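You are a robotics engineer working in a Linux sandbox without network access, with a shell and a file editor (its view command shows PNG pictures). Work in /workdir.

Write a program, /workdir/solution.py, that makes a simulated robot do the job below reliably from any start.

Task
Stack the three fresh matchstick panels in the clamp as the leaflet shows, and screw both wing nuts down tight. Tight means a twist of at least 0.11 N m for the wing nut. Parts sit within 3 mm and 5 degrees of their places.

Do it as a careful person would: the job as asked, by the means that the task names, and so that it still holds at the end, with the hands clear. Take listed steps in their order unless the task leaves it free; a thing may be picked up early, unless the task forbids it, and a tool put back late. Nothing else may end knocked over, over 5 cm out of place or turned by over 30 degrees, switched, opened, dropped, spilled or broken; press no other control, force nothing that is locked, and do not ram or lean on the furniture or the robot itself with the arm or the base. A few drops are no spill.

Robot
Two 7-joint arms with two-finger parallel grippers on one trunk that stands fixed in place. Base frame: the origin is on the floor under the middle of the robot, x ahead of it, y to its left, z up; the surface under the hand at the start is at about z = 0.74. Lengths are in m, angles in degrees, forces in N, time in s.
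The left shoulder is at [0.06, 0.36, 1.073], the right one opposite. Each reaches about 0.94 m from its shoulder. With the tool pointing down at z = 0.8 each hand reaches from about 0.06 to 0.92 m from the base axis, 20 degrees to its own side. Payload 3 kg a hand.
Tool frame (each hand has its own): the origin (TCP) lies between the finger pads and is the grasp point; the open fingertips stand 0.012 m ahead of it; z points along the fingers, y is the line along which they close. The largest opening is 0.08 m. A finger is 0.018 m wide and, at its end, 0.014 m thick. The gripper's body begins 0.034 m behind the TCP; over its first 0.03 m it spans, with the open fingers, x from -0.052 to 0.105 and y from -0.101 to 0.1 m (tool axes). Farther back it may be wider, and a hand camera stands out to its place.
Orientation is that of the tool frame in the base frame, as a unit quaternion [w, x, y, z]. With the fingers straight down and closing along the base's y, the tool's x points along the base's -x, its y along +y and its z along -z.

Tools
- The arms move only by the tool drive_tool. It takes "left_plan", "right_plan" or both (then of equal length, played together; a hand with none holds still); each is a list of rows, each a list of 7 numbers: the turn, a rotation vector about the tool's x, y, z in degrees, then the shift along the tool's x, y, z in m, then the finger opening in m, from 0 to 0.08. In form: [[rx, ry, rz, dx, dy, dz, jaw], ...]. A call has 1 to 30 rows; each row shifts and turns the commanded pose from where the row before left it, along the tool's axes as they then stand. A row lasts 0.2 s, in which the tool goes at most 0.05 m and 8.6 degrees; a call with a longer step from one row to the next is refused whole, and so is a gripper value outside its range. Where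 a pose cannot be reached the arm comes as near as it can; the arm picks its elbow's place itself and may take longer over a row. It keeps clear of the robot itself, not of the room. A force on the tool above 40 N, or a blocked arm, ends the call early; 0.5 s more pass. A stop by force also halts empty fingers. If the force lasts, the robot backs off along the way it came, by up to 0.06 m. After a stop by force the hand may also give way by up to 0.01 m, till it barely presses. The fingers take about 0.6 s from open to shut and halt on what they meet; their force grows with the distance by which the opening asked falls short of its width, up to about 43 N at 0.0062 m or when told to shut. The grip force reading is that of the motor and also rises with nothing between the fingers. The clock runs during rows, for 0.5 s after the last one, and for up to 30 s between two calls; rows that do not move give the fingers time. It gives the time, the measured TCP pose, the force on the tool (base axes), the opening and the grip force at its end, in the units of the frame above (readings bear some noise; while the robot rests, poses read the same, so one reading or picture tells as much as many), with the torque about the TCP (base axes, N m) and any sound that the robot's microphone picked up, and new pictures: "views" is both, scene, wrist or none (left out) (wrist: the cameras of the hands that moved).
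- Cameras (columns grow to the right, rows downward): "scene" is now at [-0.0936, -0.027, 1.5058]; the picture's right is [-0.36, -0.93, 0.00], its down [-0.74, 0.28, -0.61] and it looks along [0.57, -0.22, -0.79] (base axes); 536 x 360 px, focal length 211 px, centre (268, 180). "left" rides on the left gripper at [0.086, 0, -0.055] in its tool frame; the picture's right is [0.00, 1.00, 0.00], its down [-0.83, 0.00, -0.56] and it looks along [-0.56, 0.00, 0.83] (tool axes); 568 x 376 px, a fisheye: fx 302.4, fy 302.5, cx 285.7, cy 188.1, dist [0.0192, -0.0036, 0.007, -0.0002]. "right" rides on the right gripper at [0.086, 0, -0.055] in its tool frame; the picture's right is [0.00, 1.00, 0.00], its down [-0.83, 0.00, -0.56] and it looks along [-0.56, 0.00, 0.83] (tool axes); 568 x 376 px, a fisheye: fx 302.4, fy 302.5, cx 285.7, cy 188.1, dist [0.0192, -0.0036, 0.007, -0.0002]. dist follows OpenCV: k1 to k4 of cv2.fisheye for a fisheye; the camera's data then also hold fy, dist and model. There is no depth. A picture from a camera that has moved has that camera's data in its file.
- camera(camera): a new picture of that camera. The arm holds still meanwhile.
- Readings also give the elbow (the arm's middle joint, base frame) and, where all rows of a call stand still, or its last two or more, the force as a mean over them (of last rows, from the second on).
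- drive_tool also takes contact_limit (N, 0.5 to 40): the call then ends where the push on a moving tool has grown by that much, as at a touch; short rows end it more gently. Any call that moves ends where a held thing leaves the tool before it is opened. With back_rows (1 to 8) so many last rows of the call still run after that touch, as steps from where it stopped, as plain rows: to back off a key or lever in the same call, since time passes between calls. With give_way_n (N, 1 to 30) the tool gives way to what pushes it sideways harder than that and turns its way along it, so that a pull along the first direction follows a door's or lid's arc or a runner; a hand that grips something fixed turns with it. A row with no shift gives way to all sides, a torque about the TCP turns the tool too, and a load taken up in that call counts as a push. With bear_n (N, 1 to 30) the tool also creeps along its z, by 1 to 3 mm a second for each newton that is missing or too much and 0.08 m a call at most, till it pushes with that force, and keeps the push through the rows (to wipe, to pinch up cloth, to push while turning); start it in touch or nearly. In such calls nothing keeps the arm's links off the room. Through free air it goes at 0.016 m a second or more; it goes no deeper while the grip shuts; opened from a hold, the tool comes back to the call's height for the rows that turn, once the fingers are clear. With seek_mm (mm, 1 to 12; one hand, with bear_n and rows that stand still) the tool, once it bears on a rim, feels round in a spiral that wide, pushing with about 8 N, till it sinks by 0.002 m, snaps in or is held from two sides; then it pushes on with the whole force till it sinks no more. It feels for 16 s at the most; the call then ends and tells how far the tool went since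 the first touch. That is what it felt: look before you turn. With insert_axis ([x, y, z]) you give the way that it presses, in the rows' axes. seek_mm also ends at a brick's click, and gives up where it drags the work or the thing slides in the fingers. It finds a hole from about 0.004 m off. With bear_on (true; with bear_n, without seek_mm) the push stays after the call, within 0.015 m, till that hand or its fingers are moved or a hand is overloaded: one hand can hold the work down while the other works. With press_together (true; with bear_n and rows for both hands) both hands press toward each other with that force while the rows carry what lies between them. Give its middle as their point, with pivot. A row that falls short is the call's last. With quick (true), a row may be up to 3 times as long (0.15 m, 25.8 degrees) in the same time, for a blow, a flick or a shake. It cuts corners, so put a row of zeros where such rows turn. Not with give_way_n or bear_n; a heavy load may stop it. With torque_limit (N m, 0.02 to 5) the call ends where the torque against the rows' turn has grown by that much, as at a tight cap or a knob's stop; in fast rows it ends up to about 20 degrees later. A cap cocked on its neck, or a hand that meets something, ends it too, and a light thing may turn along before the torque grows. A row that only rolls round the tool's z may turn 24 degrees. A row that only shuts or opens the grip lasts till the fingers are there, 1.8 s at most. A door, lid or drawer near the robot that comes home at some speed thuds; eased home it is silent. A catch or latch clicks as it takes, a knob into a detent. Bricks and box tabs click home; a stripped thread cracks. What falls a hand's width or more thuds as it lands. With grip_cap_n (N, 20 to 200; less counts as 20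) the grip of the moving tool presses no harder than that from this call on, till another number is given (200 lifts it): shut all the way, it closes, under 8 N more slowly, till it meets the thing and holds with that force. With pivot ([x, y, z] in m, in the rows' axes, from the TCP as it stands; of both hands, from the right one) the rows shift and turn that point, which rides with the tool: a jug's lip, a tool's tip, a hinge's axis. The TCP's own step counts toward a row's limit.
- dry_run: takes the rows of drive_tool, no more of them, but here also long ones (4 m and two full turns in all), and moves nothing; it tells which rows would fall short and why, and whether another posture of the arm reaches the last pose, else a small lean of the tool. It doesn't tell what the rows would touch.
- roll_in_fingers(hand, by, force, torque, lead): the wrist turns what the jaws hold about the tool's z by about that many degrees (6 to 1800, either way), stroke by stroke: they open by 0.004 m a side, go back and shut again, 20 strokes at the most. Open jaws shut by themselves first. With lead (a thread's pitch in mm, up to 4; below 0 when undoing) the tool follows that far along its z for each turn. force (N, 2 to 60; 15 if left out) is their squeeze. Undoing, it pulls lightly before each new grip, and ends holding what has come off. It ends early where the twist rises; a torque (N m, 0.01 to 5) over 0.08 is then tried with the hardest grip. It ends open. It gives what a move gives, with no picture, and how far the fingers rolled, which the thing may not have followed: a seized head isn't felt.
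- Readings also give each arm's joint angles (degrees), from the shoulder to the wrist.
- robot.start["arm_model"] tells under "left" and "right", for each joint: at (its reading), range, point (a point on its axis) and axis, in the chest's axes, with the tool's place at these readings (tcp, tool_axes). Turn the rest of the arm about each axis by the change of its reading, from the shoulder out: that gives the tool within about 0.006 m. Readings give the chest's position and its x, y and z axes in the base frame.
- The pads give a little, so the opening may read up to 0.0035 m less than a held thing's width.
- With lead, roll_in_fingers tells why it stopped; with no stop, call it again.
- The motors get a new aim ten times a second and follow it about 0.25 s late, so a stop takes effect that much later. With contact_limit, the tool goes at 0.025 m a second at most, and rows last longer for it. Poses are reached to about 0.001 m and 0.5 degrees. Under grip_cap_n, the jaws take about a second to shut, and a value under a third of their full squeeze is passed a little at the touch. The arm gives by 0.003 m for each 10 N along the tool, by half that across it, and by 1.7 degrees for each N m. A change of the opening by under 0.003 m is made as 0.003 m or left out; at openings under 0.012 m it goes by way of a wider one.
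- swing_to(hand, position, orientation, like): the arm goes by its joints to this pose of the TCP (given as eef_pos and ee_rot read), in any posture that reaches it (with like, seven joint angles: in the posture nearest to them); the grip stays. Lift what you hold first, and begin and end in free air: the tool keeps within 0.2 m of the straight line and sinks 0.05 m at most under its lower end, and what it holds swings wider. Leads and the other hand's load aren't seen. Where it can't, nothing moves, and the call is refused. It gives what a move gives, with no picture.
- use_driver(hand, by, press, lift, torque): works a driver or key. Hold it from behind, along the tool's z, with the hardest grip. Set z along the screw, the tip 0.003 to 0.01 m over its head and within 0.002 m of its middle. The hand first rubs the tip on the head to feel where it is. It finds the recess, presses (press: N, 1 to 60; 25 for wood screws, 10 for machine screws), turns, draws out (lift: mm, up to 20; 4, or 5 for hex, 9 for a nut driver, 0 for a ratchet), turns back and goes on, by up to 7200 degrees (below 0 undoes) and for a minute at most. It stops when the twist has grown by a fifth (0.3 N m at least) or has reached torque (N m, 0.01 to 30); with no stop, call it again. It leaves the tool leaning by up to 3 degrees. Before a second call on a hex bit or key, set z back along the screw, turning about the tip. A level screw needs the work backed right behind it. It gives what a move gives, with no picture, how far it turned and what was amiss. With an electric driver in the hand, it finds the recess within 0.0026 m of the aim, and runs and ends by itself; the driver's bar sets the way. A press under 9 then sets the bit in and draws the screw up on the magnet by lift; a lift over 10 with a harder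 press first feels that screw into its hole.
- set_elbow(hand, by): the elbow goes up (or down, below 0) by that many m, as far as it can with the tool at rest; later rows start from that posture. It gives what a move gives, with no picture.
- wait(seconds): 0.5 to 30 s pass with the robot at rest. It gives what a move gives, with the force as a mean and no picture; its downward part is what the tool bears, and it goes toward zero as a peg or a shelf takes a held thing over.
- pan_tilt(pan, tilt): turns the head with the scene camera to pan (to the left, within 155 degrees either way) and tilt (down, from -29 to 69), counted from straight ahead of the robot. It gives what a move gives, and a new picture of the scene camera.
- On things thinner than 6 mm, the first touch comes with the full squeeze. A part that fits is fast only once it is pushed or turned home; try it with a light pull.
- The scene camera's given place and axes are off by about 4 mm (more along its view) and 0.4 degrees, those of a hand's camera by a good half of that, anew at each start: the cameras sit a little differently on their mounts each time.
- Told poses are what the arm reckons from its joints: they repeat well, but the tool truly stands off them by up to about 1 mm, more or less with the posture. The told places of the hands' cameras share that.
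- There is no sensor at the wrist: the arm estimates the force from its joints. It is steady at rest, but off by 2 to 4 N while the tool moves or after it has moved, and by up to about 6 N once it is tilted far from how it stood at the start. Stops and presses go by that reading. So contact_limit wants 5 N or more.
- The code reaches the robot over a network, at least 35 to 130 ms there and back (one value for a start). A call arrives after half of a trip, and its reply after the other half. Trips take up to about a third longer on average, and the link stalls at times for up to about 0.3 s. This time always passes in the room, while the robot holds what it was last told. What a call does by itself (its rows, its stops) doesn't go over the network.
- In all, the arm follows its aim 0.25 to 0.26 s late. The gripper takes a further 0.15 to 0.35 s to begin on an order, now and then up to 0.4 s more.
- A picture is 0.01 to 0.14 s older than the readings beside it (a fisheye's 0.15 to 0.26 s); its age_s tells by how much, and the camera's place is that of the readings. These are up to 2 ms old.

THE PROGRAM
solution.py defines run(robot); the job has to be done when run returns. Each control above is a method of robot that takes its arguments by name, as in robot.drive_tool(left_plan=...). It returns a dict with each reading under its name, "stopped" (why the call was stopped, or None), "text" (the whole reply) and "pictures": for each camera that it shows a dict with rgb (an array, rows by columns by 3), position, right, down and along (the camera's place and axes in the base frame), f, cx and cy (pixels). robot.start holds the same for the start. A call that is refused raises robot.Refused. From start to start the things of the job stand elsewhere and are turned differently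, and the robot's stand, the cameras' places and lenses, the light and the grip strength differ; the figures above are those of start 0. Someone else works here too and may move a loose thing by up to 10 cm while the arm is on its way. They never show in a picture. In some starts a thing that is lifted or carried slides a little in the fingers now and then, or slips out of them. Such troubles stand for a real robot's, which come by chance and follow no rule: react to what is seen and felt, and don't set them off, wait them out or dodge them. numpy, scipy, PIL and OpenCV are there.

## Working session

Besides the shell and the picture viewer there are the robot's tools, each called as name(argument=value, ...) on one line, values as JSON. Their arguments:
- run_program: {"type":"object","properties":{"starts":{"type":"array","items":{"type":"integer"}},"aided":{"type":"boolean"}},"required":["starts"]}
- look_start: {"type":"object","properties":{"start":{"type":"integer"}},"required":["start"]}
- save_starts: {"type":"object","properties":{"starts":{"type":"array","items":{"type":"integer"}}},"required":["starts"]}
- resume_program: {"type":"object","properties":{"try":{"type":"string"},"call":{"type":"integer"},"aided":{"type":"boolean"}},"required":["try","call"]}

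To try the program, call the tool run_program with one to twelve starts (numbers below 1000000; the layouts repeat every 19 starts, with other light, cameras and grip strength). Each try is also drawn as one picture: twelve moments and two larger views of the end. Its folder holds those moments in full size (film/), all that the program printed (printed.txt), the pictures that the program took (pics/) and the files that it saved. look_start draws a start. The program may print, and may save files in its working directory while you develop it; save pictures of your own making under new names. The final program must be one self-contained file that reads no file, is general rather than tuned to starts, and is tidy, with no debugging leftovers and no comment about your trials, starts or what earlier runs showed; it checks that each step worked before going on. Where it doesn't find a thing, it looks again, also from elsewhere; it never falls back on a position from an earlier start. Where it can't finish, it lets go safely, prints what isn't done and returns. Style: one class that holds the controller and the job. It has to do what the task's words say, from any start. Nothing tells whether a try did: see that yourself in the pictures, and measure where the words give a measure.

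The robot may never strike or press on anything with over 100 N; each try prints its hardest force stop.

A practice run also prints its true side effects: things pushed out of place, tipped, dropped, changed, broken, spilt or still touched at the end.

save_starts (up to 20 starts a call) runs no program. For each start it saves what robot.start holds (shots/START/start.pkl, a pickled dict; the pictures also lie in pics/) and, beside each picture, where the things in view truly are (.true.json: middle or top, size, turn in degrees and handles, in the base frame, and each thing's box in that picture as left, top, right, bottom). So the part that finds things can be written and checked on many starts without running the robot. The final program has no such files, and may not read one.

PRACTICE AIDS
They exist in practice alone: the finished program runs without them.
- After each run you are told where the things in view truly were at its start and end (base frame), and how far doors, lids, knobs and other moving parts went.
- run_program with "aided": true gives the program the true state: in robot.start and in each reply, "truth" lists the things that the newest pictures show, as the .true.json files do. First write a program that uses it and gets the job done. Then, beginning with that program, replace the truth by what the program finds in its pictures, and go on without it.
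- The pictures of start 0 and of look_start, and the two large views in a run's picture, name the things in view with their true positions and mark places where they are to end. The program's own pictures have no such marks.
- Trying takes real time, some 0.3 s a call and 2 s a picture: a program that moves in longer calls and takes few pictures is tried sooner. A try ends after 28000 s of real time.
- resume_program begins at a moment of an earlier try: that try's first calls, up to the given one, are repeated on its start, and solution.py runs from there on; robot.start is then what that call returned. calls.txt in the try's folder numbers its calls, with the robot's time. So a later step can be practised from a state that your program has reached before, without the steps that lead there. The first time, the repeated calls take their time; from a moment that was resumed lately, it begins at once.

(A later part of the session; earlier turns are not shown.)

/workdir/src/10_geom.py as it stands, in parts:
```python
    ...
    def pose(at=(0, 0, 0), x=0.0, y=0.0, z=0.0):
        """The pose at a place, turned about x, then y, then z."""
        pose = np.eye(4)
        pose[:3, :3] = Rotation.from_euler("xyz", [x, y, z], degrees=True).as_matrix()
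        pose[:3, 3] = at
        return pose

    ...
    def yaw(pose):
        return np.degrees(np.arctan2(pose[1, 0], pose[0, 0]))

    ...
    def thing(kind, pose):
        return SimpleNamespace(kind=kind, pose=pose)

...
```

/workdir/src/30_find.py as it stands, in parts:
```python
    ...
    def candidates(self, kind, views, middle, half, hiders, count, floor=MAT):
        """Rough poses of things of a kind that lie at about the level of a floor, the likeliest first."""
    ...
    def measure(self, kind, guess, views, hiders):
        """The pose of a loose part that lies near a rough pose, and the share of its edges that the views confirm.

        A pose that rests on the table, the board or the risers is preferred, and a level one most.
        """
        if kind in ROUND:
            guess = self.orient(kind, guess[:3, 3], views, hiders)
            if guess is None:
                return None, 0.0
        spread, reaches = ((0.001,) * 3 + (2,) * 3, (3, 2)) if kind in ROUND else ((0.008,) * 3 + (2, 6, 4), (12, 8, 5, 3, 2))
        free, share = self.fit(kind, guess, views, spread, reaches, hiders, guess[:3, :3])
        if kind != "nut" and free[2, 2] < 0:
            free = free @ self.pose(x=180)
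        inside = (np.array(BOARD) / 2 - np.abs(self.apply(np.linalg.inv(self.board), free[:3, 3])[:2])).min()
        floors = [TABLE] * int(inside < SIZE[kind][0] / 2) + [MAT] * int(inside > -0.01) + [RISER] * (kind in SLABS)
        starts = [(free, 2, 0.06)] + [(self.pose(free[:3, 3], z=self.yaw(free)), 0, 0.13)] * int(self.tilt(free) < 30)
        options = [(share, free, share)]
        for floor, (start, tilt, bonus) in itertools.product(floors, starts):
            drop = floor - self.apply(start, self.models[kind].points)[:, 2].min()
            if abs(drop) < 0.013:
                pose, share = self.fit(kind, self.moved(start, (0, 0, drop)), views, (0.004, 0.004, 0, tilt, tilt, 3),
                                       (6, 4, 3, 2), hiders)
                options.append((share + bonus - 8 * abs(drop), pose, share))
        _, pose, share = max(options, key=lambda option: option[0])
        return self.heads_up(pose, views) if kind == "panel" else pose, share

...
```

```bash
cd /workdir && cat src/40_move.py src/50_world.py
```

```text
    # ---------------------------------------------------------------- moving

    @staticmethod
    def expect(condition, trouble):
        if not condition:
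            raise InterruptedError(trouble)

    def tool(self, hand):
        w, x, y, z = self.state[hand + "_ee_rot"]
        pose = self.pose(self.state[hand + "_eef_pos"])
        pose[:3, :3] = Rotation.from_quat([x, y, z, w]).as_matrix()
        return pose

    def width(self, hand):
        return self.state[hand + "_gripper_width"]

    def play(self, hand, rows, **options):
        """Run rows of (turn, shift) and tell whether they ran to their end. What is held must stay held."""
        for first in range(0, len(rows), 30):
            plan = [[*map(float, row), self.jaw[hand]] for row in rows[first:first + 30]]
            self.state = self.robot.drive_tool(**{hand + "_plan": plan}, **options)
            if self.held and self.held.hand == hand and self.width(hand) < 0.6 * self.held.width:
                kind, self.held = self.held.kind, None
                raise InterruptedError(f"the {kind} slipped out of the fingers")
            if self.state["stopped"]:
                return False
        return True

    def rows(self, hand, poses, step=0.04, turn=8.0):
        """Rows that lead from the tool's pose through some poses."""
        rows, now = [], self.tool(hand)
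        for pose in poses:
            shift, spin = self.gap(now, pose)
            count = int(max(np.linalg.norm(shift) / step, np.linalg.norm(spin) / turn)) + 1
            for _ in range(count):
                rows.append([*(spin @ now[:3, :3] / count), *(shift @ now[:3, :3] / count)])
                now = self.moved(now, shift / count, spin / count)
        return rows

    def set_jaw(self, hand, opening, **options):
        self.jaw[hand] = float(min(opening, 0.08))
        self.play(hand, [[0] * 6], **options)

    def twist(self, hand, pose):
        """How far a tool pose is turned about the vertical from the middle of the wrist's range."""
        _, _, z, w = Rotation.from_matrix((pose @ DOWN)[:3, :3]).as_quat()
        x, y, _ = pose[:3, 3] - SHOULDER[hand]
        return (np.degrees(2 * np.arctan2(z, w) - np.arctan2(y, x)) + 45 * SIDE[hand] + 180) % 360 - 180

    def twisted(self, hand, pose, twist):
        """A tool pose turned about the vertical till it has a given twist."""
        return self.moved(pose, turn=(0, 0, twist - self.twist(hand, pose)))

    @staticmethod
    def stretch(hand, pose):
        """How far the wrist would be beyond an easy reach of the shoulder."""
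        x, y, z = (pose[:3, 3] - SHOULDER[hand]) @ pose[:3, :3]
        return np.hypot(np.hypot(x, y) - 0.088, z - 0.207) - 0.705

    def in_reach(self, hand, pose):
        return self.stretch(hand, pose) <= 0 and abs(self.twist(hand, pose)) <= TWIST_RANGE

    def relief(self, margin, things=None):
        """The height map of the scenery and some things, all of them grown sideways by a margin.

        What lies beyond the work area, or hasn't been seen yet, counts as standing high.
        """
        things = self.stack + self.loose if things is None else things
        heights = np.full(MAP_SHAPE, TABLE + (0.11 if self.scenery else LEAFLET[2]), np.float32)
        solids = [self.apply(thing.pose, solid) for thing in self.scenery + things
                  for solid in self.models[thing.kind].solids]
        for corners in sorted(solids, key=lambda corners: corners[:, 2].max()):
            cells = np.round((corners[:, 1::-1] - MAP_CORNER[::-1]) / MAP_CELL * 16).astype(np.int32)
            cv2.fillConvexPoly(heights, cv2.convexHull(cells), corners[:, 2].max(), shift=4)
        side = 2 * round(margin / MAP_CELL) + 1
        return cv2.dilate(heights, cv2.getStructuringElement(cv2.MORPH_ELLIPSE, (side, side)))

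    @staticmethod
    def above(heights, points):
        """How far each point lies above a height map."""
        cells = np.round((points[:, :2] - MAP_CORNER) / MAP_CELL).astype(int).clip(0, np.array(MAP_SHAPE) - 1)
        return points[:, 2] - heights[cells[:, 0], cells[:, 1]]

    def room(self, heights, tool, opening, held=None):
        """How far a hand, with what it holds, stays above a height map."""
        finger = self.finger + (0, opening / 2, 0)
        points = [self.body, finger, finger * (1, -1, 1)]
        if held:
            points.append(self.apply(held.pose, self.models[held.kind].points))
        return self.above(heights, self.apply(tool, np.vstack(points))).min()

    def route(self, hand, goal):
        """Poses that lead up from the tool's pose and across, to a goal or as low over it as is safe."""
        start, heights = self.tool(hand), self.relief(0.02)
        first, last = self.twist(hand, start), self.twist(hand, goal)
        shift, lean = self.gap(self.twisted(hand, start, 0), self.twisted(hand, goal, 0))
        count = min(int(max(np.linalg.norm(shift) / 0.03, abs(last - first) / 15, np.linalg.norm(lean) / 15)) + 1, 24)
        held = self.held if self.held and self.held.hand == hand else None
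        poses, levels = [], []
        for share in np.linspace(0, 1, count + 1):
            pose = self.moved(self.twisted(hand, start, 0), share * shift, share * lean)
            poses.append(self.twisted(hand, pose, first + share * (last - first)))
            levels.append(pose[2, 3] + 0.03 - self.room(heights, poses[-1], self.width(hand), held))
        for k, pose in enumerate(poses):
            pose[2, 3] = max(pose[2, 3], *levels[max(k - 2, 0):k + 3])
        return poses + [self.moved(goal, (0, 0, max(levels[-1] - goal[2, 3], 0)))]

    def can_reach(self, hand, goal):
        """Whether the arm can follow the route to a goal, and go down to it."""
        plan = [[*map(float, row), self.jaw[hand]] for row in self.rows(hand, self.route(hand, goal) + [goal], 1, 179)]
        return "every row is in reach" in self.robot.dry_run(**{hand + "_plan": plan})["text"]

    def travel(self, hand, goal):
        """Bring a hand to a goal, or over it if that lies low; the other hand makes way first."""
        self.park("left" if hand == "right" else "right")
        self.expect(self.play(hand, self.rows(hand, self.route(hand, goal))), "the arm met something on its way")

    def park(self, hand):
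        goal = self.twisted(hand, self.pose(PARK[hand]) @ DOWN, 0)
        if np.linalg.norm(self.tool(hand)[:3, 3] - goal[:3, 3]) > 0.03:
            self.play(hand, self.rows(hand, self.route(hand, goal)))

    def settle(self, hand, goal, tolerance=0.0005):
        """Correct the tool's pose till the ends of a slab in it would be that near to their places."""
        for _ in range(7):
            now = self.tool(hand)
            shift, turn = self.gap(now, goal)
            if np.hypot(*shift[:2]) + np.radians(abs(turn[2])) * STUD_X < tolerance and abs(shift[2]) < 0.002:
                break
            self.play(hand, self.rows(hand, [self.moved(now, 0.8 * shift, 0.8 * turn)]))

    def lower(self, hand, goal, limit=8):
        """Go straight down to a goal, gently, and tell how far over it a touch stopped the tool."""
        self.settle(hand, self.moved(goal, (0, 0, self.tool(hand)[2, 3] - goal[2, 3])), 0.002)
        return self.sink(hand, goal[2, 3], limit)

    def sink(self, hand, level, limit=8):
        """Sink to a level, and tell how far over it a touch stopped the tool. A false touch is gone through."""
        for _ in range(4):
            now = self.tool(hand)
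            rows = self.rows(hand, [self.moved(now, (0, 0, level - now[2, 3]))], 0.005)
            if self.play(hand, rows, contact_limit=limit) or now[2, 3] - self.tool(hand)[2, 3] < 0.004:
                break
            if self.tool(hand)[2, 3] - level < 0.005:
                break
            self.rise(hand, 0.002)
        return self.tool(hand)[2, 3] - level

    def rise(self, hand, height):
        self.play(hand, self.rows(hand, [self.moved(self.tool(hand), (0, 0, height))], 0.015))

    def look(self, hand):
        picture = self.robot.camera(camera=hand)["pictures"][hand]
        return self.make_view(hand, picture, self.tool(hand), self.width(hand))

    def look_from(self, hand, pose):
        """A picture from a tool pose, or from as near to it as the arm reaches."""
        while self.stretch(hand, pose) > 0:
            pose = self.moved(pose, 0.01 * (SHOULDER[hand] - pose[:3, 3]) * (1, 1, 0))
        self.travel(hand, self.twisted(hand, pose, np.clip(self.twist(hand, pose), -TWIST_RANGE, TWIST_RANGE)))
        return self.look(hand)

    # ---------------------------------------------------------------- knowing where things are

    def hiders(self, things):
        return [(thing.pose, self.models[thing.kind].cover) for thing in things]

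    def survey(self):
        """Look over the whole work area, each time from other places, and list the parts that are still loose."""
        shift = np.array([(0, 0), (0.05, 0.06), (-0.04, -0.06)][self.surveys % 3])
        self.surveys += 1
        views = []
        for hand, x, y in (("left", 0.45, 0.18), ("left", 0.65, 0.18), ("right", 0.45, -0.12), ("right", 0.65, -0.12),
                           ("right", 0.65, -0.42), ("right", 0.45, -0.42)):
            if self.jaw[hand] < 0.08:
                self.set_jaw(hand, 0.08)
            views.append(self.look_from(hand, self.pose((*(shift + (x, y)), 1.045), y=24) @ DOWN))
        if not self.bed:
            self.find_clamp(views)
        self.take_stock(views)

    def find_clamp(self, views):
        """Find the board, the leaflet and the bed, and learn from the bed how the hand cameras sit."""
        self.board = self.find_board(views)
        self.leaflet = self.thing("leaflet", self.find_leaflet(views))
        found = self.candidates("bed", views, self.board[:2, 3], (0.2, 0.45), self.hiders([self.leaflet]), 1)
        self.expect(found and found[0][0] > 0.5, "the clamp's bed wasn't seen")
        bed = self.thing("bed", self.pose((*found[0][1][:2, 3], BED), z=self.yaw(found[0][1]) % 180 - 180))
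        board = self.thing("board", self.board)
        self.scenery = [self.thing("table", self.board), board, self.leaflet, bed]
        for hand in ("right", "left"):
            seen = [view for view in views if view.hand == hand]
            for twist in (-90, 0, 90):
                over = self.twisted(hand, self.pose((*bed.pose[:2, 3], 0.91)) @ DOWN, twist * -SIDE[hand])
                seen.append(self.look_from(hand, over @ self.pose((0.02, 0, 0))))
            bed.pose, share = self.fit("bed", bed.pose, seen, (0.005, 0.005, 0.0003, 0, 0, 3), (14, 8, 5, 3, 2, 2),
                                       calibrate=True)
            self.expect(share > 0.3, "the clamp's bed couldn't be measured")
        self.board = board.pose = self.fit("board", self.board, views, (0.004, 0.004, 0, 0, 0, 1),
                                           hiders=self.hiders([self.leaflet, bed]))[0]
        self.bed = bed

    def take_stock(self, views):
        """List the loose parts: of each kind the best fitting ones, as many as the stack still needs."""
        self.loose = []
        for kind in ("beam", "caul", "panel", "nut", "collar"):
            needed = ORDER[len(self.stack):].count(kind)
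            hiders = self.hiders([self.leaflet, self.bed, *self.stack, *self.loose])
            rough = self.candidates(kind, views, self.board[:2, 3] + (0.03, 0), (0.3, 0.55), hiders,
                                    needed + 2) if needed else []
            found = []
            for likely, guess in rough:
                near = sorted(views, key=lambda view: np.linalg.norm(view.told[:3, 3] - guess[:3, 3]))[:3]
                pose, score = self.measure(kind, guess, near, hiders)
                if score > 0.25:
                    found.append((score + likely, pose))
            for _, pose in sorted(found, key=lambda entry: -entry[0]):
                others = [thing for thing in self.stack + self.loose if thing.kind == kind]
                if needed and all(np.linalg.norm((thing.pose - pose)[:3, 3]) > 0.015 for thing in others):
                    self.loose.append(self.thing(kind, pose))
                    needed -= 1
                    if kind in SLABS and self.surveys == 1 and abs(pose[2, 3] - SIZE[kind][2] / 2 - RISER) < 0.002:
                        self.scenery.append(self.thing("risers", self.pose((*pose[:2, 3], RISER), z=self.yaw(pose))))

    def examine(self, hand, thing):
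        """Measure a loose part from two places close over it."""
        if self.jaw[hand] < 0.08:
            self.set_jaw(hand, 0.08)
        place = thing.pose[:3, 3]
        sides = sorted((-0.07, 0.07), key=lambda side: abs(place[1] + side - self.tool(hand)[1, 3]))
        views = [self.look_from(hand, self.pose(place + (-0.005, side, 0.135)) @ DOWN) for side in sides]
        hiders = self.hiders([other for other in [self.bed, *self.stack, *self.loose] if other is not thing])
        pose, share = self.measure(thing.kind, thing.pose, views, hiders)
        self.expect(share > 0.35 and np.linalg.norm(pose[:3, 3] - place) < 0.03, f"the {thing.kind} isn't where it was")
        thing.pose = pose

    def measure_held(self, view):
        """Measure how the held part sits in the fingers, where it may have slid or tipped."""
        held, axes = self.held, view.tool[:3, :3]
        spread = (0.003, 0.001, 0.002, 0.5, 4, 1) if held.kind in SLABS else (0.003, 0.001, 0.0007, 1, 5, 8)
        best = None, 0.0
        for slid, tipped in itertools.product((0, -0.005, 0.005, -0.01, 0.01), (0, -10, 10)):
            guess = view.tool @ self.pose((slid, 0, 0), y=tipped) @ held.pose
            pose, share = self.fit(held.kind, guess, [view], spread, (14, 8, 5, 3, 2, 2), axes=axes)
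            best = max(best, (pose, share - 0.02 * bool(slid or tipped)), key=lambda entry: entry[1])
        self.expect(best[1] > 0.3, f"the {held.kind} can't be made out in the fingers")
        held.pose = np.linalg.inv(view.tool) @ best[0]
        view.hiders += self.hiders([self.thing(held.kind, best[0])])

    def view_bed(self):
        """Measure the held part and the bed in the same two pictures, so that the camera's errors cancel."""
        hand = self.held.hand
        over = self.bed.pose @ self.pose((0, 0, 0.135), z=90 - 90 * SIDE[hand]) @ DOWN
        poses = sorted((over @ self.pose((0.04, side, 0)) for side in (-0.07, 0.07)),
                       key=lambda pose: np.linalg.norm((pose - self.tool(hand))[:2, 3]))
        views = []
        for pose in poses:
            views.append(self.look_from(hand, pose))
            self.measure_held(views[-1])
        pose, share = self.fit("bed", self.bed.pose, views, (0.002, 0.002, 0.002, 0, 0, 1),
                               hiders=self.hiders(self.stack))
        self.expect(share > 0.25, "the clamp's bed isn't where it was")
        shift, turn = self.gap(self.bed.pose, pose)
        for thing in [self.bed, *self.stack]:
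            thing.pose = self.moved(thing.pose, shift * (1, 1, 0), turn)
```

```bash
cd /workdir && cat src/60_grip.py src/70_job.py
```

```text
    # ---------------------------------------------------------------- picking up and putting down

    def handles(self, kind):
        """Where a part can be gripped: the tool's axes at the middle of the grip, in the part's frame.

        depth is how far the fingertips go below that middle, play how much higher they may stay.
        """
        def handle(cost, at, spin, width, depth, play):
            return SimpleNamespace(cost=cost, pose=self.pose(z=spin) @ self.pose(at) @ DOWN, width=width, depth=depth,
                                   play=play)

        _, width, height = SIZE[kind]
        if kind in SLABS:
            return [handle(abs(off - 0.012) / 0.012, (-off, 0, 0), spin, width, height / 2 - 0.0015, height - 0.0045)
                    for spin in (0, 180) for off in (0.012, 0.006, 0.022, -0.01, -0.03, 0.04, -0.05, 0.055)]
        if kind == "collar":
            return [handle(0, (0, 0, 0), spin, width, 0.003, 0.004) for spin in range(0, 360, 15)]
        return ([handle(abs(off) / 15, (0, 0, -0.005), spin + off, width, 0.003, 0.004)
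                 for spin in (0, 180) for off in (0, -15, 15)]
                + [handle(1, (0, 0, 0.0065), spin, SIZE[kind][0], 0.006, 0.006) for spin in (90, 270)])

    def grips(self, thing, things):
        """The ways to grip a loose part that keep the hand clear of some other things, with their costs."""
        maps = [self.relief(margin, things) for margin in (0.002, 0.006, 0.012)]
        for handle in self.handles(thing.kind):
            frame = thing.pose @ handle.pose
            x, y, z = frame[:3, 1]
            heading, slope = np.degrees(np.arctan2(-x, y)), np.degrees(np.arcsin(z))
            upright = np.linalg.inv(self.pose(x=slope, z=heading)) @ frame @ DOWN
            own = np.degrees(np.arctan2(upright[0, 2], upright[2, 2]))
            leans = {own, 0} if thing.kind in SLABS else {own, 0, -15, 15, -25, 25, 40}
            for lean, roll in itertools.product(leans, {slope, 0, -10, 10}):
                if abs(slope) > 32 or abs(roll) > 20 or abs(lean) > 45:
                    continue
                tool = self.pose(frame[:3, 3], x=roll, z=heading) @ self.pose(y=lean) @ DOWN
                if lean == own and roll == slope:
                    tool = tool @ self.pose((0, 0, handle.depth - TIP))
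                else:
                    tool = tool @ self.pose((0.006 * np.clip(-lean / 20, -1, 1), 0, -TIP))
                    tool[2, 3] -= handle.depth + handle.width / 2 * max(abs(z) - np.sin(np.radians(abs(roll))), 0)
                for spare in (0.022, 0.01):
                    rise = max(0.0008 - self.room(maps[0], tool, handle.width + spare), 0)
                    if rise > handle.play:
                        continue
                    pose = self.moved(tool, (0, 0, rise))
                    pitch = (lean - own + 180) % 360 - 180
                    cost = (handle.cost + abs(roll - slope) / 8 + abs(roll) / 20 + abs(lean) / 20 + rise / 0.004
                            + min(abs(pitch), 45) / 10 + max(pitch - 85, -pitch - 55, 0) / 5 + 1.5 * (spare < 0.02)
                            + sum(1.5 * (self.room(wide, pose, handle.width + spare) < 0) for wide in maps[1:]))
                    yield SimpleNamespace(cost=cost, pose=pose, opening=handle.width + spare, handle=handle, pitch=pitch,
                                          low=rise > 0.002 and thing.kind == "nut")

    def in_fingers(self, hand, thing, grip, tool):
        """How a part comes to sit in the fingers, which centre it and square it."""
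        x, _, z = self.apply(np.linalg.inv(tool) @ thing.pose, grip.handle.pose[:3, 3])
        pose = self.pose((x, 0, z), y=-grip.pitch) @ np.linalg.inv(grip.handle.pose)
        return SimpleNamespace(kind=thing.kind, hand=hand, pose=pose, width=grip.handle.width)

    def choose_grip(self, thing, hand):
        """The best hand and grip for a part; one that also serves to put it on the stack is much preferred."""
        options = []
        heights = self.relief(0.002, self.stack)
        for grip in self.grips(thing, [other for other in self.stack + self.loose if other is not thing]):
            for user in SIDE:
                if self.in_reach(user, grip.pose):
                    cost = grip.cost + (user != hand) + abs(self.twist(user, grip.pose)) / 200
                    options.append([cost + self.chance.uniform(0, 0.7 * self.setbacks), user, grip])
        options.sort(key=lambda option: option[0])
        for option in options[:80]:
            _, user, grip = option
            option[0] -= 6 * (self.place_for(self.in_fingers(user, thing, grip, grip.pose), heights) is not None)
        for _, user, grip in sorted(options, key=lambda option: option[0])[:12]:
            if self.can_reach(user, grip.pose):
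                return user, grip
        raise InterruptedError(f"there is no room to grip the {thing.kind}")

    def pick(self, thing):
        """Look at a part, grip it and lift it."""
        hand = "left" if thing.pose[1, 3] > 0.5 * self.bed.pose[1, 3] + 0.03 else "right"
        self.examine(hand, thing)
        hand, grip = self.choose_grip(thing, hand)
        self.set_jaw(hand, grip.opening)
        self.travel(hand, self.moved(grip.pose, (0, 0, 0.05)))
        pose, share = self.fit(thing.kind, thing.pose, [self.look(hand)], (0.003, 0.003, 0, 0, 0, 3),
                               hiders=self.hiders([self.bed, *self.stack]))
        self.expect(share > 0.25 and np.linalg.norm((pose - thing.pose)[:3, 3]) < 0.004,
                    f"the {thing.kind} isn't where it was")
        short = self.lower(hand, self.moved(grip.pose, (0, 0, -0.0025 * grip.low)))
        self.expect(short < 0.005, f"the hand met something on its way to the {thing.kind}")
        held = self.in_fingers(hand, thing, grip, self.tool(hand))
        self.set_jaw(hand, 0, grip_cap_n=25)
        self.expect(-0.005 < self.width(hand) - held.width < 0.003, f"the fingers missed the {thing.kind}")
        self.loose = [other for other in self.loose if other is not thing]
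        self.held = held
        self.rise(hand, 0.02)

    def free_spots(self, held):
        """Tool poses that lay a held part on the board, as upright as can be and easy to take again."""
        near, wide, flat = self.relief(0.004), self.relief(0.02), self.relief(0)
        points = self.models[held.kind].points
        up = held.pose[:3, 2]
        pitch = np.degrees(np.arctan2(up[0], -up[2]))
        spots = self.apply(self.board, self.box(np.arange(-0.38, 0.39, 0.02), np.arange(-0.12, 0.13, 0.02), [0]))
        local = np.abs(self.apply(np.linalg.inv(self.bed.pose), spots))
        spots = spots[np.hypot((local[:, 0] - STUD_X).clip(0), local[:, 1]) > 0.13]
        away = np.linalg.norm(spots - self.tool(held.hand)[:3, 3], axis=1)
        spots = spots[np.argsort(away + self.chance.uniform(0, 0.1 * self.setbacks, len(spots)))]
        for share in (1, 0.8, 0.5):
            lean = self.pose(y=share * np.clip(pitch, -30, 60)) @ DOWN
            turns = (0, 90, 270, 180) if held.kind in SLABS else range(0, 360, 30)
            for spot, turn in itertools.product(spots, turns):
                tool = self.pose(z=turn + self.yaw(self.bed.pose) - self.yaw(lean @ held.pose)) @ lean
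                part = self.apply(tool @ held.pose, points)
                shift = spot - (*part.mean(axis=0)[:2], part[:, 2].min())
                tool, floor = self.moved(tool, shift), (part + shift) * (1, 1, 0) + (0, 0, MAT)
                if self.above(wide, floor).min() < -0.001 or self.above(flat, floor).max() > 0.001:
                    continue
                if not self.in_reach(held.hand, tool) or not self.serves(held.kind, spot):
                    continue
                drop = max(0.001 - self.room(near, tool, held.width + 0.014), 0)
                if drop < 0.008:
                    yield self.moved(tool, (0, 0, drop)), drop

    def serves(self, kind, spot):
        """Whether one hand reaches both a spot and a place on the stack."""
        places = [spot] + [self.seats(kind)[0][:3, 3]]
        return any(all(self.stretch(hand, self.pose(place) @ DOWN) < -0.02 for place in places) for hand in SIDE)

    def put_down(self):
        """Lay the held part on a free spot of the board, setting it upright if it lay on its side."""
        held, hand = self.held, self.held.hand
        spots = itertools.islice(self.free_spots(held), 40)
        tool, drop = next((spot for spot in spots if self.can_reach(hand, spot[0])), (None, 0))
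        if tool is None:
            raise RuntimeError(f"there is no room to put the {held.kind} down")
        self.travel(hand, tool)
        self.lower(hand, self.moved(tool, (0, 0, -0.002 * (drop == 0))))
        pose = self.tool(hand) @ held.pose
        self.release(0.014)
        self.loose.append(self.thing(held.kind, self.pose((*pose[:2, 3], MAT + SIZE[held.kind][2] / 2), z=self.yaw(pose))))

    def release(self, spare=0.011):
        hand, width, self.held = self.held.hand, self.held.width, None
        self.set_jaw(hand, width + spare)
        self.rise(hand, 0.03)

    # ---------------------------------------------------------------- stacking

    def seats(self, kind):
        """Where a part of a kind belongs next: its pose on the stack, or on each stud that lacks one."""
        below = ORDER[:max(ORDER.index(kind), len(self.stack) if kind in SLABS else 0)]
        level = sum(SIZE[other][2] / (2 if other == "collar" else 1) for other in below) + SIZE[kind][2] / 2
        if kind in SLABS:
            return [self.bed.pose @ self.pose((0, 0, level), z=turn) for turn in ((0,) if kind == "panel" else (0, 180))]
        seats = [self.bed.pose @ self.pose((side * STUD_X, 0, level)) for side in (-1, 1)]
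        return [seat for seat in seats if all(np.linalg.norm((thing.pose - seat)[:3, 3]) > 0.006 for thing in self.stack)]

    def place_for(self, held, heights):
        """The tool pose that seats a held part on the stack, or None if its grip doesn't serve for that."""
        if held.kind == "nut" and held.width > SIZE["nut"][1]:
            return None
        pose = held.pose
        if held.kind in ROUND:
            if self.tilt(DOWN @ pose) > 12:
                return None
            pose = DOWN @ self.pose((DOWN @ pose)[:3, 3], z=self.yaw(DOWN @ pose))
        for seat in sorted(self.seats(held.kind), key=lambda seat: SIDE[held.hand] * seat[1, 3]):
            if held.kind in ROUND:
                turn = 90 * (held.kind == "nut") - self.twist(held.hand, seat @ np.linalg.inv(pose))
                seat = self.moved(seat, turn=(0, 0, turn))
            tool = seat @ np.linalg.inv(pose)
            if (self.tilt(tool @ DOWN) < 20 and self.in_reach(held.hand, tool)
                    and self.room(heights, tool, held.width + 0.011) > -0.001 * (held.kind in ROUND)):
                return tool
        return None

    def put_on(self):
        """Put the held part on the stack, feeling for the studs, and let go of it."""
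        held, hand = self.held, self.held.hand
        nudges = [(0, 0, 0), (0, 0, 0), (1.2, 0, 0), (-1.2, 0, 0), (0, 1.2, 0), (0, -1.2, 0), (0, 0, 0.7), (0, 0, -0.7),
                  (1.2, 1.2, 0), (-1.2, -1.2, 0), (-1.2, 1.2, 0), (1.2, -1.2, 0)]
        for attempt, (x, y, turn) in enumerate(nudges if held.kind in SLABS else nudges[:1]):
            if attempt in (0, 1, 6):
                self.view_bed()
                tool = self.place_for(held, self.relief(0.002, self.stack))
                self.expect(tool is not None, f"the {held.kind} sits badly in the fingers")
            seat = tool @ held.pose
            climb = BED + STUD_TOP - seat[2, 3] + SIZE[held.kind][2] / 2
            entry = self.moved(tool, (x / 1000, y / 1000, climb + 0.004), (0, 0, turn))
            if attempt in (0, 1, 6):
                self.travel(hand, entry)
                self.expect(self.lower(hand, entry) < 0.003, "something lies on the studs")
            self.settle(hand, entry, 0.0005 if held.kind in SLABS else 0.002)
            short = self.sink(hand, tool[2, 3] - 0.004) - 0.004
            if held.kind == "nut" or held.kind == "collar" and short > 0.004:
                self.play(hand, [[0] * 6] * 3, bear_n=5, seek_mm=5)
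                short = self.tool(hand)[2, 3] - tool[2, 3]
            if held.kind == "nut":
                self.expect(0.003 < climb - short < 0.01, "the nut didn't find the stud")
                return self.run_down(tool)
            if short < 0.003:
                self.release()
                self.stack.append(self.thing(held.kind, seat))
                return None
            self.play(hand, self.rows(hand, [self.moved(self.tool(hand), (0, 0, climb + 0.004 - short))], 0.005),
                      contact_limit=8)
        raise InterruptedError(f"the {held.kind} didn't go down on the stack")

    # ---------------------------------------------------------------- screwing

    def turn_back(self, hand):
        """Let go of the nut, turn the hand back by half a turn, and grip the nut again."""
        self.set_jaw(hand, 0.056)
        self.play(hand, [[0, 0, -22.5, 0, 0, 0]] * 8)
        self.set_jaw(hand, 0, grip_cap_n=200)
        self.expect(0.014 < self.width(hand) < 0.022, "the nut isn't between the fingers")

    def run_down(self, home):
        """Start the held nut on its thread and turn it down by half turns till it meets its collar."""
        nut, hand = self.thing("nut", home @ self.held.pose), self.held.hand
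        self.held = None
        for stroke in range(18):
            if stroke < 2:
                self.play(hand, [[0, 0, 20, 0, 0, 0]] * 9, bear_n=6)
            else:
                fall = np.clip(self.tool(hand)[2, 3] - home[2, 3], 0, LEAD / 2)
                if not self.play(hand, [[0, 0, 12, 0, 0, fall / 15]] * 15, torque_limit=0.3) and self.wind(hand, 0.25):
                    break
            if self.twist(hand, self.tool(hand)) < TWIST_RANGE - 180:
                self.turn_back(hand)
        else:
            raise RuntimeError("a wing nut doesn't come down on its collar")
        nut.hand, nut.grip = hand, self.tool(hand)
        self.stack.append(nut)
        self.set_jaw(hand, 0.056)
        self.rise(hand, 0.03)

    def wind(self, hand, twist):
        """Turn the gripped nut on in small steps, and tell whether it came to resist with a twist."""
        felt = [self.state[hand + "_torque"][2]]
        for _ in range(22):
            if len(felt) > 2 and np.mean(felt[-3:]) > twist:
                return True
            if self.twist(hand, self.tool(hand)) < -TWIST_RANGE:
                self.turn_back(hand)
            step = 0 if felt[-1] > twist + 0.1 else 4
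            self.play(hand, [[0, 0, step, 0, 0, 0]])
            felt.append(self.state[hand + "_torque"][2])
        return False

    def tighten(self, nut):
        """Grip a seated nut as it was left, and turn it tight."""
        hand, grip = nut.hand, nut.grip
        if self.twist(hand, grip) < TWIST_RANGE - 180:
            grip = self.moved(grip, turn=(0, 0, 180))
        self.set_jaw(hand, 0.056)
        self.travel(hand, grip)
        self.expect(self.lower(hand, grip) < 0.003, "the hand met something on its way to a nut")
        self.set_jaw(hand, 0, grip_cap_n=200)
        self.expect(0.014 < self.width(hand) < 0.022, "the nut isn't between the fingers")
        tight = self.wind(hand, TIGHT)
        nut.grip = self.tool(hand)
        self.set_jaw(hand, 0.056)
        self.rise(hand, 0.03)
        self.expect(tight, "a nut didn't come tight")

    # ---------------------------------------------------------------- the job

    def make_room(self):
        """Move those parts away from the bed that couldn't be gripped beside the full stack."""
        full = [self.thing("beam", self.seats("beam")[0]), *[self.thing("nut", seat) for seat in self.seats("nut")]]
        for thing in list(self.loose):
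            others = full + [other for other in self.loose if other is not thing and other.kind in ROUND]
            if thing.kind in ROUND + ("beam",) and not any(
                    grip.cost < 7 and self.in_reach(hand, grip.pose) for grip in self.grips(thing, others) for hand in SIDE):
                self.pick(thing)
                self.put_down()

    def add(self, kind):
        """Bring the next part of the stack, regripping it on the board where its first grip doesn't serve."""
        for _ in range(5):
            things = [thing for thing in self.loose if thing.kind == kind]
            self.expect(things, f"no {kind} was found")
            self.pick(things[-1])
            if self.place_for(self.held, self.relief(0.002, self.stack)) is not None:
                return self.put_on()
            self.put_down()
        raise InterruptedError(f"the {kind} doesn't come to lie well")

    def let_go(self):
        """Put down what is held, open both hands and lift them off the work."""
        if self.held:
            self.put_down()
        for hand in SIDE:
            if self.tool(hand)[2, 3] < 0.9:
                self.set_jaw(hand, max(self.width(hand) + 0.01, 0.03))
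                self.rise(hand, 0.03)

    def insist(self, step, *arguments):
        """Do a step; after a setback, let go, look over the table again and try once more."""
        for self.setbacks in range(8):
            try:
                if self.setbacks:
                    self.let_go()
                if self.setbacks or not self.bed:
                    self.survey()
                return step(*arguments)
            except InterruptedError as trouble:
                print(f"Setback: {trouble}.")
        raise RuntimeError("too many setbacks")

    def run(self):
        try:
            self.insist(self.make_room)
            for kind in ORDER:
                self.insist(self.add, kind)
            first, second = self.stack[-2:]
            for nut in (second, first, second):
                self.insist(self.tighten, nut)
            print("The stack is clamped and both wing nuts are tight.")
        except (RuntimeError, self.robot.Refused) as trouble:
            print(f"Stopped: {trouble}. Not done: {', '.join(ORDER[len(self.stack):] + ('tightening the nuts',))}.")
        for hand in SIDE:
            self.park(hand)


def run(robot):
    ClampJob(robot).run()
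```

```bash
cd /workdir && cat dev/wrap.py dev/h.py dev/t13.py dev/mk.sh
```

```text
# ======== development wrapper
import time as _t, pickle as _p, traceback as _tb
np.set_printoptions(suppress=True,linewidth=200,precision=1)
_N={'fresh panel':'panel','caul':'caul','clamp beam':'beam','collar':'collar','wing nut':'nut','clamp bed':'bed','clamp kit leaflet':'leaflet','clamp kit board':'board'}
class _Robot:
    def __init__(s,r): s.r=r; s.start=r.start; s.Refused=r.Refused; s.n=0; s.truth=[]; s.log=open('log.txt','w'); s.pics=0
    def __getattr__(s,name):
        def call(**k):
            out=getattr(s.r,name)(**k); s.n+=1
            if name=='camera': s.pics+=1
            if out.get('truth') is not None: s.truth=out['truth']
            h=next((h for h in SIDE if h+'_plan' in k),None)
            if name=='drive_tool':
                print(s.n,h[0],len(k[h+'_plan']),{a:b for a,b in k.items() if 'plan' not in a},out[h+'_eef_pos'],'F',out[h+'_wrist_force'],'T',out[h+'_torque'],'w',out[h+'_gripper_width'],'j7',out[h+'_joint angles'][6],out['clock'],out['stopped'] or '',[l for l in out['text'].split('\n') if 'sound' in l or 'heard' in l or 'micro' in l] or '',file=s.log,flush=True)
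            else: print(s.n,name,out['text'][:150].replace('\n',' ') if name=='dry_run' else s.pics,file=s.log,flush=True)
            return out
        return call
class Dev(ClampJob):
    def say(s,*a): print('[%d]'%s.robot.n,*a); print('   >>',*a,file=s.robot.log,flush=True)
    def err(s,kind,pose):
        T=[t for t in s.robot.truth if _N.get(t['name'])==kind]
        d='%s (%.0f %.0f %.0f) y%.1f t%.0f'%(kind,*(pose[:3,3]*1e3),s.yaw(pose),s.tilt(pose))
        if not T: return d
        t=min(T,key=lambda t:np.linalg.norm(pose[:2,3]-t['centre'][:2]))
        return d+' err %s y%.1f truetilt %s'%((pose[:3,3]-t['centre'])*1e3,(s.yaw(pose)-t['yaw']+90)%180-90,t['tilt'])
    def look(s,hand):
        v=super().look(hand); v.n=s.robot.n
        _p.dump(dict(hand=hand,pic=v.lens,tool=v.tool,jaw=s.width(hand),mount=s.mount,truth=s.robot.truth,held=s.held,bed=s.bed,stack=s.stack,loose=s.loose,scenery=s.scenery),open('v%04d.pkl'%v.n,'wb')); return v
    def take_stock(s,views):
        super().take_stock(views); s.say('stock',', '.join('%s(%.0f %.0f %.0f y%.0f t%.0f)'%(t.kind,*(t.pose[:3,3]*1e3),s.yaw(t.pose),s.tilt(t.pose)) for t in s.loose))
    def examine(s,hand,thing):
        super().examine(hand,thing); s.say('examined',hand[0],s.err(thing.kind,thing.pose),'score %.2f'%s.score)
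    def measure(s,*a):
        r=super().measure(*a); s.score=r[1]; print('      measure',a[0],a[1][:3,3]*1e3,'%.2f'%r[1],None if r[0] is None else r[0][:3,3]*1e3,file=s.robot.log); return r
    def fit(s,kind,*a,**k):
        r=super().fit(kind,*a,**k); s.share=r[1]; s.top=max(getattr(s,'top',0),r[1]); return r
    def choose_grip(s,thing,hand):
        h,g=super().choose_grip(thing,hand); s.say('grip',h[0],'cost %.1f w%.0f open%.0f pitch%.0f lean%.0f twist%.0f z%.1f'%(g.cost,g.handle.width*1e3,g.opening*1e3,g.pitch,s.tilt(g.pose@DOWN),s.twist(h,g.pose),g.pose[2,3]*1e3)); return h,g
    def lower(s,hand,goal,**k):
        print('      lower; last share %.2f'%s.share,file=s.robot.log); return super().lower(hand,goal,**k)
    def measure_held(s,view):
        p=s.held.pose; s.top=0
        try: super().measure_held(view)
        finally: a=s.gap(p,s.held.pose); s.note=getattr(s,'note','')+' held %s %s %.2f'%(a[0]*1e3,a[1],s.top)
    def view_bed(s):
        s.note=''; p=s.bed.pose
        try: super().view_bed()
        finally: a=s.gap(p,s.bed.pose); s.say(s.note,'bed',a[0]*1e3,'%.2f'%a[1][2],'%.2f'%s.share)
    def sink(s,hand,level,*a,**k):
        r=super().sink(hand,level,*a,**k)
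        if r>0.0055: s.say('sink short %.1f at %.1f'%(r*1e3,s.tool(hand)[2,3]*1e3))
        return r
    def put_down(s):
        super().put_down(); s.say('put down',s.err(s.loose[-1].kind,s.loose[-1].pose))
    def wind(s,hand,twist):
        n=s.robot.n; r=super().wind(hand,twist); s.say('wind',twist,r,s.robot.n-n,'steps z %.1f'%(s.tool(hand)[2,3]*1e3),s.state[hand+'_torque'][2]); return r
    def insist(s,step,*a):
        s.say('==',step.__name__,*[x for x in a if isinstance(x,str)],'t',s.state['clock']); 
        _p.dump({k:v for k,v in s.__dict__.items() if k in('mount','gain','jaw','board','leaflet','bed','scenery','loose','stack','surveys')},open('state%04d.pkl'%s.robot.n,'wb'))
        return super().insist(step,*a)
def run(robot):
    t=_t.time(); j=Dev(_Robot(robot))
    try: j.run()
    except Exception: print(_tb.format_exc())
    print('calls',j.robot.n,'pics',j.robot.pics,'real %.0f'%(_t.time()-t))
import sys,pickle,glob,time,numpy as np,cv2
from scipy.spatial.transform import Rotation as Rot
np.set_printoptions(suppress=True,linewidth=220,precision=2)
exec(compile(''.join(open(f).read() for f in sorted(glob.glob('/workdir/src/*.py'))),'main','exec'))
HANDS=tuple(SIDE)
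NAMES={'fresh panel':'panel','caul':'caul','clamp beam':'beam','collar':'collar','wing nut':'nut','clamp bed':'bed','clamp kit leaflet':'leaflet','clamp kit board':'board'}
def blank(): return ClampJob(SimpleNamespace(start={}))
def tool(pos,q):
    T=np.eye(4); T[:3,:3]=Rot.from_quat([q[1],q[2],q[3],q[0]]).as_matrix(); T[:3,3]=pos; return T
def loadset(s):
    d=pickle.load(open(f'/workdir/data/{s}.pkl','rb')); j=blank(); V=[]; T={}
    for v in d['views']:
        w=j.make_view(v['hand'],v['pic'],tool(v['pos'],v['rot']),v['jaw']); w.tag=v['tag']; V.append(w)
        for t in v['truth']: T[(t['name'],round(t['centre'][0],2),round(t['centre'][1],2))]=t
    for t in d['start']['truth']: T[(t['name'],round(t['centre'][0],2),round(t['centre'][1],2))]=t
    things=[]
    for t in T.values():
        k=NAMES.get(t['name'])
        if k:
            c=np.array(t['centre'],float)
            if k=='bed': c[2]=BED
            if k=='panel': c[2]=RISER+0.00375
            if k in('collar','nut') and t['tilt'] in(0,180): c[2]=t['foot_top_z'][0]+SIZE[k][2]/2
            things.append((k,j.pose(c,z=t['yaw']),t))
    return j,V,things
def loadview(run,n,j=None):
    """view n of a dev run, with the job's state at that moment"""
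    d=pickle.load(open(glob.glob(f'/workdir/runs/{run}*')[0]+'/v%04d.pkl'%n,'rb')); j=j or blank()
    for k in('mount','held','bed','stack','loose','scenery'): setattr(j,k,d[k])
    if j.scenery: j.board=j.scenery[1].pose; j.leaflet=j.scenery[2]
    v=j.make_view(d['hand'],d['pic'],d['tool'],d['jaw']); v.truth=d['truth']; return j,v
def overlay(j,m,pose,sc=3,crop=True,pad=20):
    v=m.view; im=np.clip(v.image*110,0,255).astype(np.uint8)[:,:,::-1]
    px=j.project(v,j.apply(pose,m.points))
    lo=np.maximum(px.min(0)-pad,0).astype(int); hi=(px.max(0)+pad).astype(int)
    if not crop: lo=np.array([0,0]); hi=np.array([568,376])
    im=im[lo[1]:hi[1],lo[0]:hi[0]]
    if sc>20: sc=sc/max(im.shape[:2])
    im=cv2.resize(im,None,fx=sc,fy=sc,interpolation=cv2.INTER_CUBIC)
    for p,f,w,o in zip(px,m.found,m.weight,m.outline):
        a=tuple(np.round((p-lo+.5)*sc-.5).astype(int)); b=tuple(np.round((f-lo+.5)*sc-.5).astype(int))
        if w>0.1: cv2.line(im,a,b,(0,0,255),1)
        cv2.circle(im,a,1,((0,255,0) if o else (255,255,0)) if w>0.25 else (255,0,255),-1)
    return im
def sheet(ims,cols,out):
    h=max(i.shape[0] for i in ims); w=max(i.shape[1] for i in ims); o=np.zeros((h*((len(ims)+cols-1)//cols),w*cols,3),np.uint8)
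    for k,i in enumerate(ims): o[k//cols*h:k//cols*h+i.shape[0],k%cols*w:k%cols*w+i.shape[1]]=i
    cv2.imwrite(out,o)
from h import *
for s in map(int,sys.argv[1:]):
    j,V,things=loadset(s); S=[v for v in V if v.tag=='survey']; t0=time.time()
    B={h:[v for v in V if v.hand==h and v.tag=='bed'] for h in HANDS}
    j.look_from=lambda h,p:B[h].pop(0); j.surveys=1
    LOG=[]; m0=j.measure
    def m(kind,guess,*a):
        r=m0(kind,guess,*a); d=min(np.linalg.norm((x[1]-(guess if r[0] is None else r[0]))[:2,3]) for x in things if x[0]==kind); LOG.append((kind,d<0.008,r[1])); return r
    j.measure=m
    j.find_clamp(S); j.take_stock(S); t1=time.time()
    out=[]
    for t in j.loose+[j.bed,j.scenery[1]]:
        q=min([x for x in things if x[0]==t.kind],key=lambda x:np.linalg.norm((x[1]-t.pose)[:3,3]))
        out.append('%s %.0f/%.0f'%(t.kind[:2],np.linalg.norm((q[1]-t.pose)[:2,3])*1e3,(t.pose-q[1])[2,3]*1e3)+('t%.0f'%j.tilt(t.pose) if j.tilt(t.pose)>.1 else '')+('y%.0f'%j.yaw(t.pose) if t.kind=='panel' and abs(j.yaw(t.pose)+90)>1 else ''))
    full=[j.thing("beam", j.seats("beam")[0]), *[j.thing("nut", seat) for seat in j.seats("nut")]]
    g=[]
    for t in j.loose:
        if t.kind in ROUND+('beam',):
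            o=full+[x for x in j.loose if x is not t and x.kind in ROUND]
            g.append('%s %.1f'%(t.kind[:2],min([x.cost for x in j.grips(t,o) for h in HANDS if j.in_reach(h,x.pose)],default=99)))
    print(s,len(j.loose),len(j.scenery),' '.join(out),'|',' '.join('%s %.2f/%.2f'%(k[:2],min([l[2] for l in LOG if l[0]==k and l[1]],default=0),max([l[2] for l in LOG if l[0]==k and not l[1]],default=0)) for k in SLABS+ROUND),'%.0fs %.0fs'%(t1-t0,time.time()-t1))
#!/bin/bash
cd /workdir; cat src/*.py dev/wrap.py > solution.py; python3 -m py_compile solution.py && echo built
```

```bash
cd /workdir && python3 - <<'E'
import re
def sub(f,a,b,n=1):
    s=open(f).read(); assert s.count(a)>=1,(f,a); open(f,'w').write(s.replace(a,b) if n==0 else s.replace(a,b,n))
sub('src/50_world.py','''    def hiders(self, things):
        return [(thing.pose, self.models[thing.kind].cover) for thing in things]
''','''    def hiders(self, things, margin=0.0):
        return [(thing.pose, self.models[thing.kind].cover - (0, 0, 0, margin)) for thing in things]
''')
sub('src/50_world.py','''            hiders = self.hiders([self.leaflet, self.bed, *self.stack, *self.loose])
            rough = self.candidates(kind, views, self.board[:2, 3] + (0.03, 0), (0.3, 0.55), hiders,
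                                    needed + 2) if needed else []
''','''            known = [self.leaflet, self.bed, *self.stack, *self.loose]
            hiders = self.hiders(known)
            rough = self.candidates(kind, views, self.board[:2, 3] + (0.03, 0), (0.3, 0.55), self.hiders(known, 0.004),
                                    needed + 4) if needed else []
''')
sub('src/50_world.py','RISER) < 0.002:','RISER) < 0.004:')
sub('src/30_find.py','[(free, 2, 0.06)] + [(self.pose(free[:3, 3], z=self.yaw(free)), 0, 0.13)]','[(free, 2, 0.2)] + [(self.pose(free[:3, 3], z=self.yaw(free)), 0, 0.3)]')
E
cd dev; (OMP_NUM_THREADS=1 python3 t13.py 0 1 2 3 4 5 6 7 8 > a.txt 2>&1 &) ; OMP_NUM_THREADS=1 python3 t13.py 9 10 11 12 13 14 15 16 17 > b.txt 2>&1; sleep 8; cat a.txt b.txt
```

```text
0 10 9 be 2/0 ca 1/0 ca 1/0 pa 1/0 pa 1/0 pa 1/0 nu 0/0 nu 1/-0t123 co 2/0 co 1/0 be 1/-0 bo 1/1 | pa 0.82/0.64 ca 0.90/0.30 be 0.73/0.07 co 0.76/0.59 nu 0.70/0.62 25s 0s
1 10 9 be 0/-0t8 ca 0/0 ca 0/0 pa 0/0 pa 1/0 pa 1/0 nu 1/1t91 nu 0/0 co 1/0 co 1/0 be 1/0 bo 1/1 | pa 0.85/0.60 ca 0.90/0.41 be 0.95/0.34 co 0.73/0.56 nu 0.78/0.29 25s 0s
2 10 9 be 1/0 ca 1/0 ca 1/0 pa 2/0 pa 2/0 pa 1/0 nu 1/0 nu 1/0 co 2/0 co 1/0 be 3/-0 bo 1/1 | pa 0.83/0.62 ca 0.87/0.27 be 0.88/0.19 co 0.71/0.37 nu 0.73/0.46 21s 0s
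3 10 9 be 1/0 ca 1/0 ca 1/0 pa 0/0 pa 0/0 pa 0/0 nu 1/0 nu 1/0 co 1/0 co 1/0 be 1/0 bo 0/1 | pa 0.81/0.95 ca 0.86/0.41 be 0.84/0.30 co 0.75/0.55 nu 0.69/0.53 23s 0s
4 10 9 be 1/0 ca 1/0 ca 1/0 pa 1/0 pa 1/0 pa 1/0 nu 0/0 nu 1/0 co 0/0 co 0/0 be 1/-0 bo 0/1 | pa 0.84/0.56 ca 0.88/0.13 be 0.87/0.20 co 0.78/0.54 nu 0.88/0.46 21s 1s
5 10 9 be 1/0 ca 1/0 ca 1/0 pa 0/2t2 pa 1/0 pa 1/0 nu 0/0 nu 0/0 co 0/0 co 1/0 be 1/-0 bo 0/1 | pa 0.91/0.64 ca 0.87/0.33 be 0.75/0.05 co 0.69/0.50 nu 0.87/0.62 18s 0s
6 10 9 be 1/0t7 ca 1/0 ca 1/0 pa 1/0 pa 0/0 pa 0/0 nu 1/1t87 nu 0/0 co 0/0 co 1/0 be 0/0 bo 1/1 | pa 0.89/0.61 ca 0.66/0.13 be 0.84/0.43 co 0.66/0.41 nu 0.72/0.52 21s 0s
7 10 9 be 1/0 ca 0/0 ca 1/0 pa 3/0 pa 1/0 pa 1/0 nu 0/0 nu 0/0 co 3/0 co 1/0 be 1/0 bo 1/1 | pa 0.86/0.60 ca 0.91/0.45 be 0.90/0.16 co 0.79/0.58 nu 0.80/0.37 24s 0s
8 10 9 be 2/0 ca 0/0 ca 1/0 pa 0/0 pa 0/0 pa 0/0 nu 1/0 nu 1/0 co 0/0 co 2/4t23 be 1/0 bo 1/1 | pa 0.66/0.59 ca 0.94/0.26 be 0.92/0.28 co 0.76/0.54 nu 0.84/0.39 24s 1s
9 10 9 be 0/0 ca 1/0 ca 1/0 pa 1/0 pa 1/0 pa 1/0 nu 1/0 nu 1/1t89 co 1/0 co 1/0 be 1/0 bo 0/1 | pa 0.63/0.64 ca 0.91/0.38 be 0.88/0.30 co 0.68/0.50 nu 0.85/0.49 25s 0s
10 10 9 be 2/0 ca 1/0 ca 2/0 pa 1/0 pa 0/0 pa 1/0 nu 1/0 nu 1/1t92 co 0/0 co 1/0 be 1/0 bo 1/1 | pa 0.85/0.56 ca 0.83/0.31 be 0.75/0.19 co 0.71/0.63 nu 0.61/0.25 24s 1s
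11 10 9 be 1/0 ca 1/0 ca 1/0 pa 1/0 pa 1/0 pa 1/0 nu 1/0 nu 1/0 co 1/0 co 1/0 be 1/1 bo 1/1 | pa 0.86/0.50 ca 0.82/0.27 be 0.91/0.29 co 0.72/0.65 nu 0.68/0.29 23s 0s
12 10 9 be 1/0 ca 0/0 ca 1/0 pa 1/0 pa 1/0 pa 0/0 nu 2/0 nu 1/-3 co 2/0 co 1/0 be 2/-0 bo 1/1 | pa 0.78/0.83 ca 0.74/0.19 be 0.95/0.36 co 0.77/0.57 nu 0.62/0.32 21s 0s
13 10 9 be 1/0 ca 1/0 ca 0/0 pa 0/0 pa 1/0 pa 1/0 nu 0/0 nu 1/0 co 1/0 co 1/0 be 0/-0 bo 0/1 | pa 0.89/0.63 ca 0.93/0.37 be 0.76/0.18 co 0.77/0.56 nu 0.90/0.59 19s 0s
14 10 9 be 1/0t8 ca 1/0 ca 0/0 pa 1/0 pa 1/0 pa 1/0 nu 2/0 nu 1/0 co 1/0 co 1/0 be 0/-0 bo 1/1 | pa 0.86/0.58 ca 0.61/0.26 be 0.66/0.25 co 0.67/0.43 nu 0.74/0.57 22s 0s
15 10 9 be 0/0 ca 1/0 ca 1/0 pa 2/0 pa 2/0 pa 2/0 nu 1/0 nu 1/0 co 2/0 co 1/0 be 2/-0 bo 2/1 | pa 0.82/0.56 ca 0.85/0.20 be 0.80/0.27 co 0.79/0.52 nu 0.80/0.20 18s 0s
16 10 9 be 1/0 ca 1/0 ca 0/0 pa 2/0 pa 2/0 pa 1/0 nu 1/0 nu 1/0 co 0/0 co 1/0 be 1/-0 bo 1/1 | pa 0.79/0.58 ca 0.86/0.26 be 0.70/0.16 co 0.70/0.54 nu 0.81/0.62 23s 1s
17 10 9 be 1/0 ca 1/0 ca 1/0 pa 1/0 pa 1/0 pa 1/0 nu 0/0 nu 0/0 co 1/0 co 1/0 be 1/-0 bo 0/1 | pa 0.82/0.59 ca 0.89/0.27 be 0.90/0.36 co 0.85/0.62 nu 0.85/0.44 23s 0s
```

```bash
cd /workdir && dev/mk.sh
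```

```text
built
```

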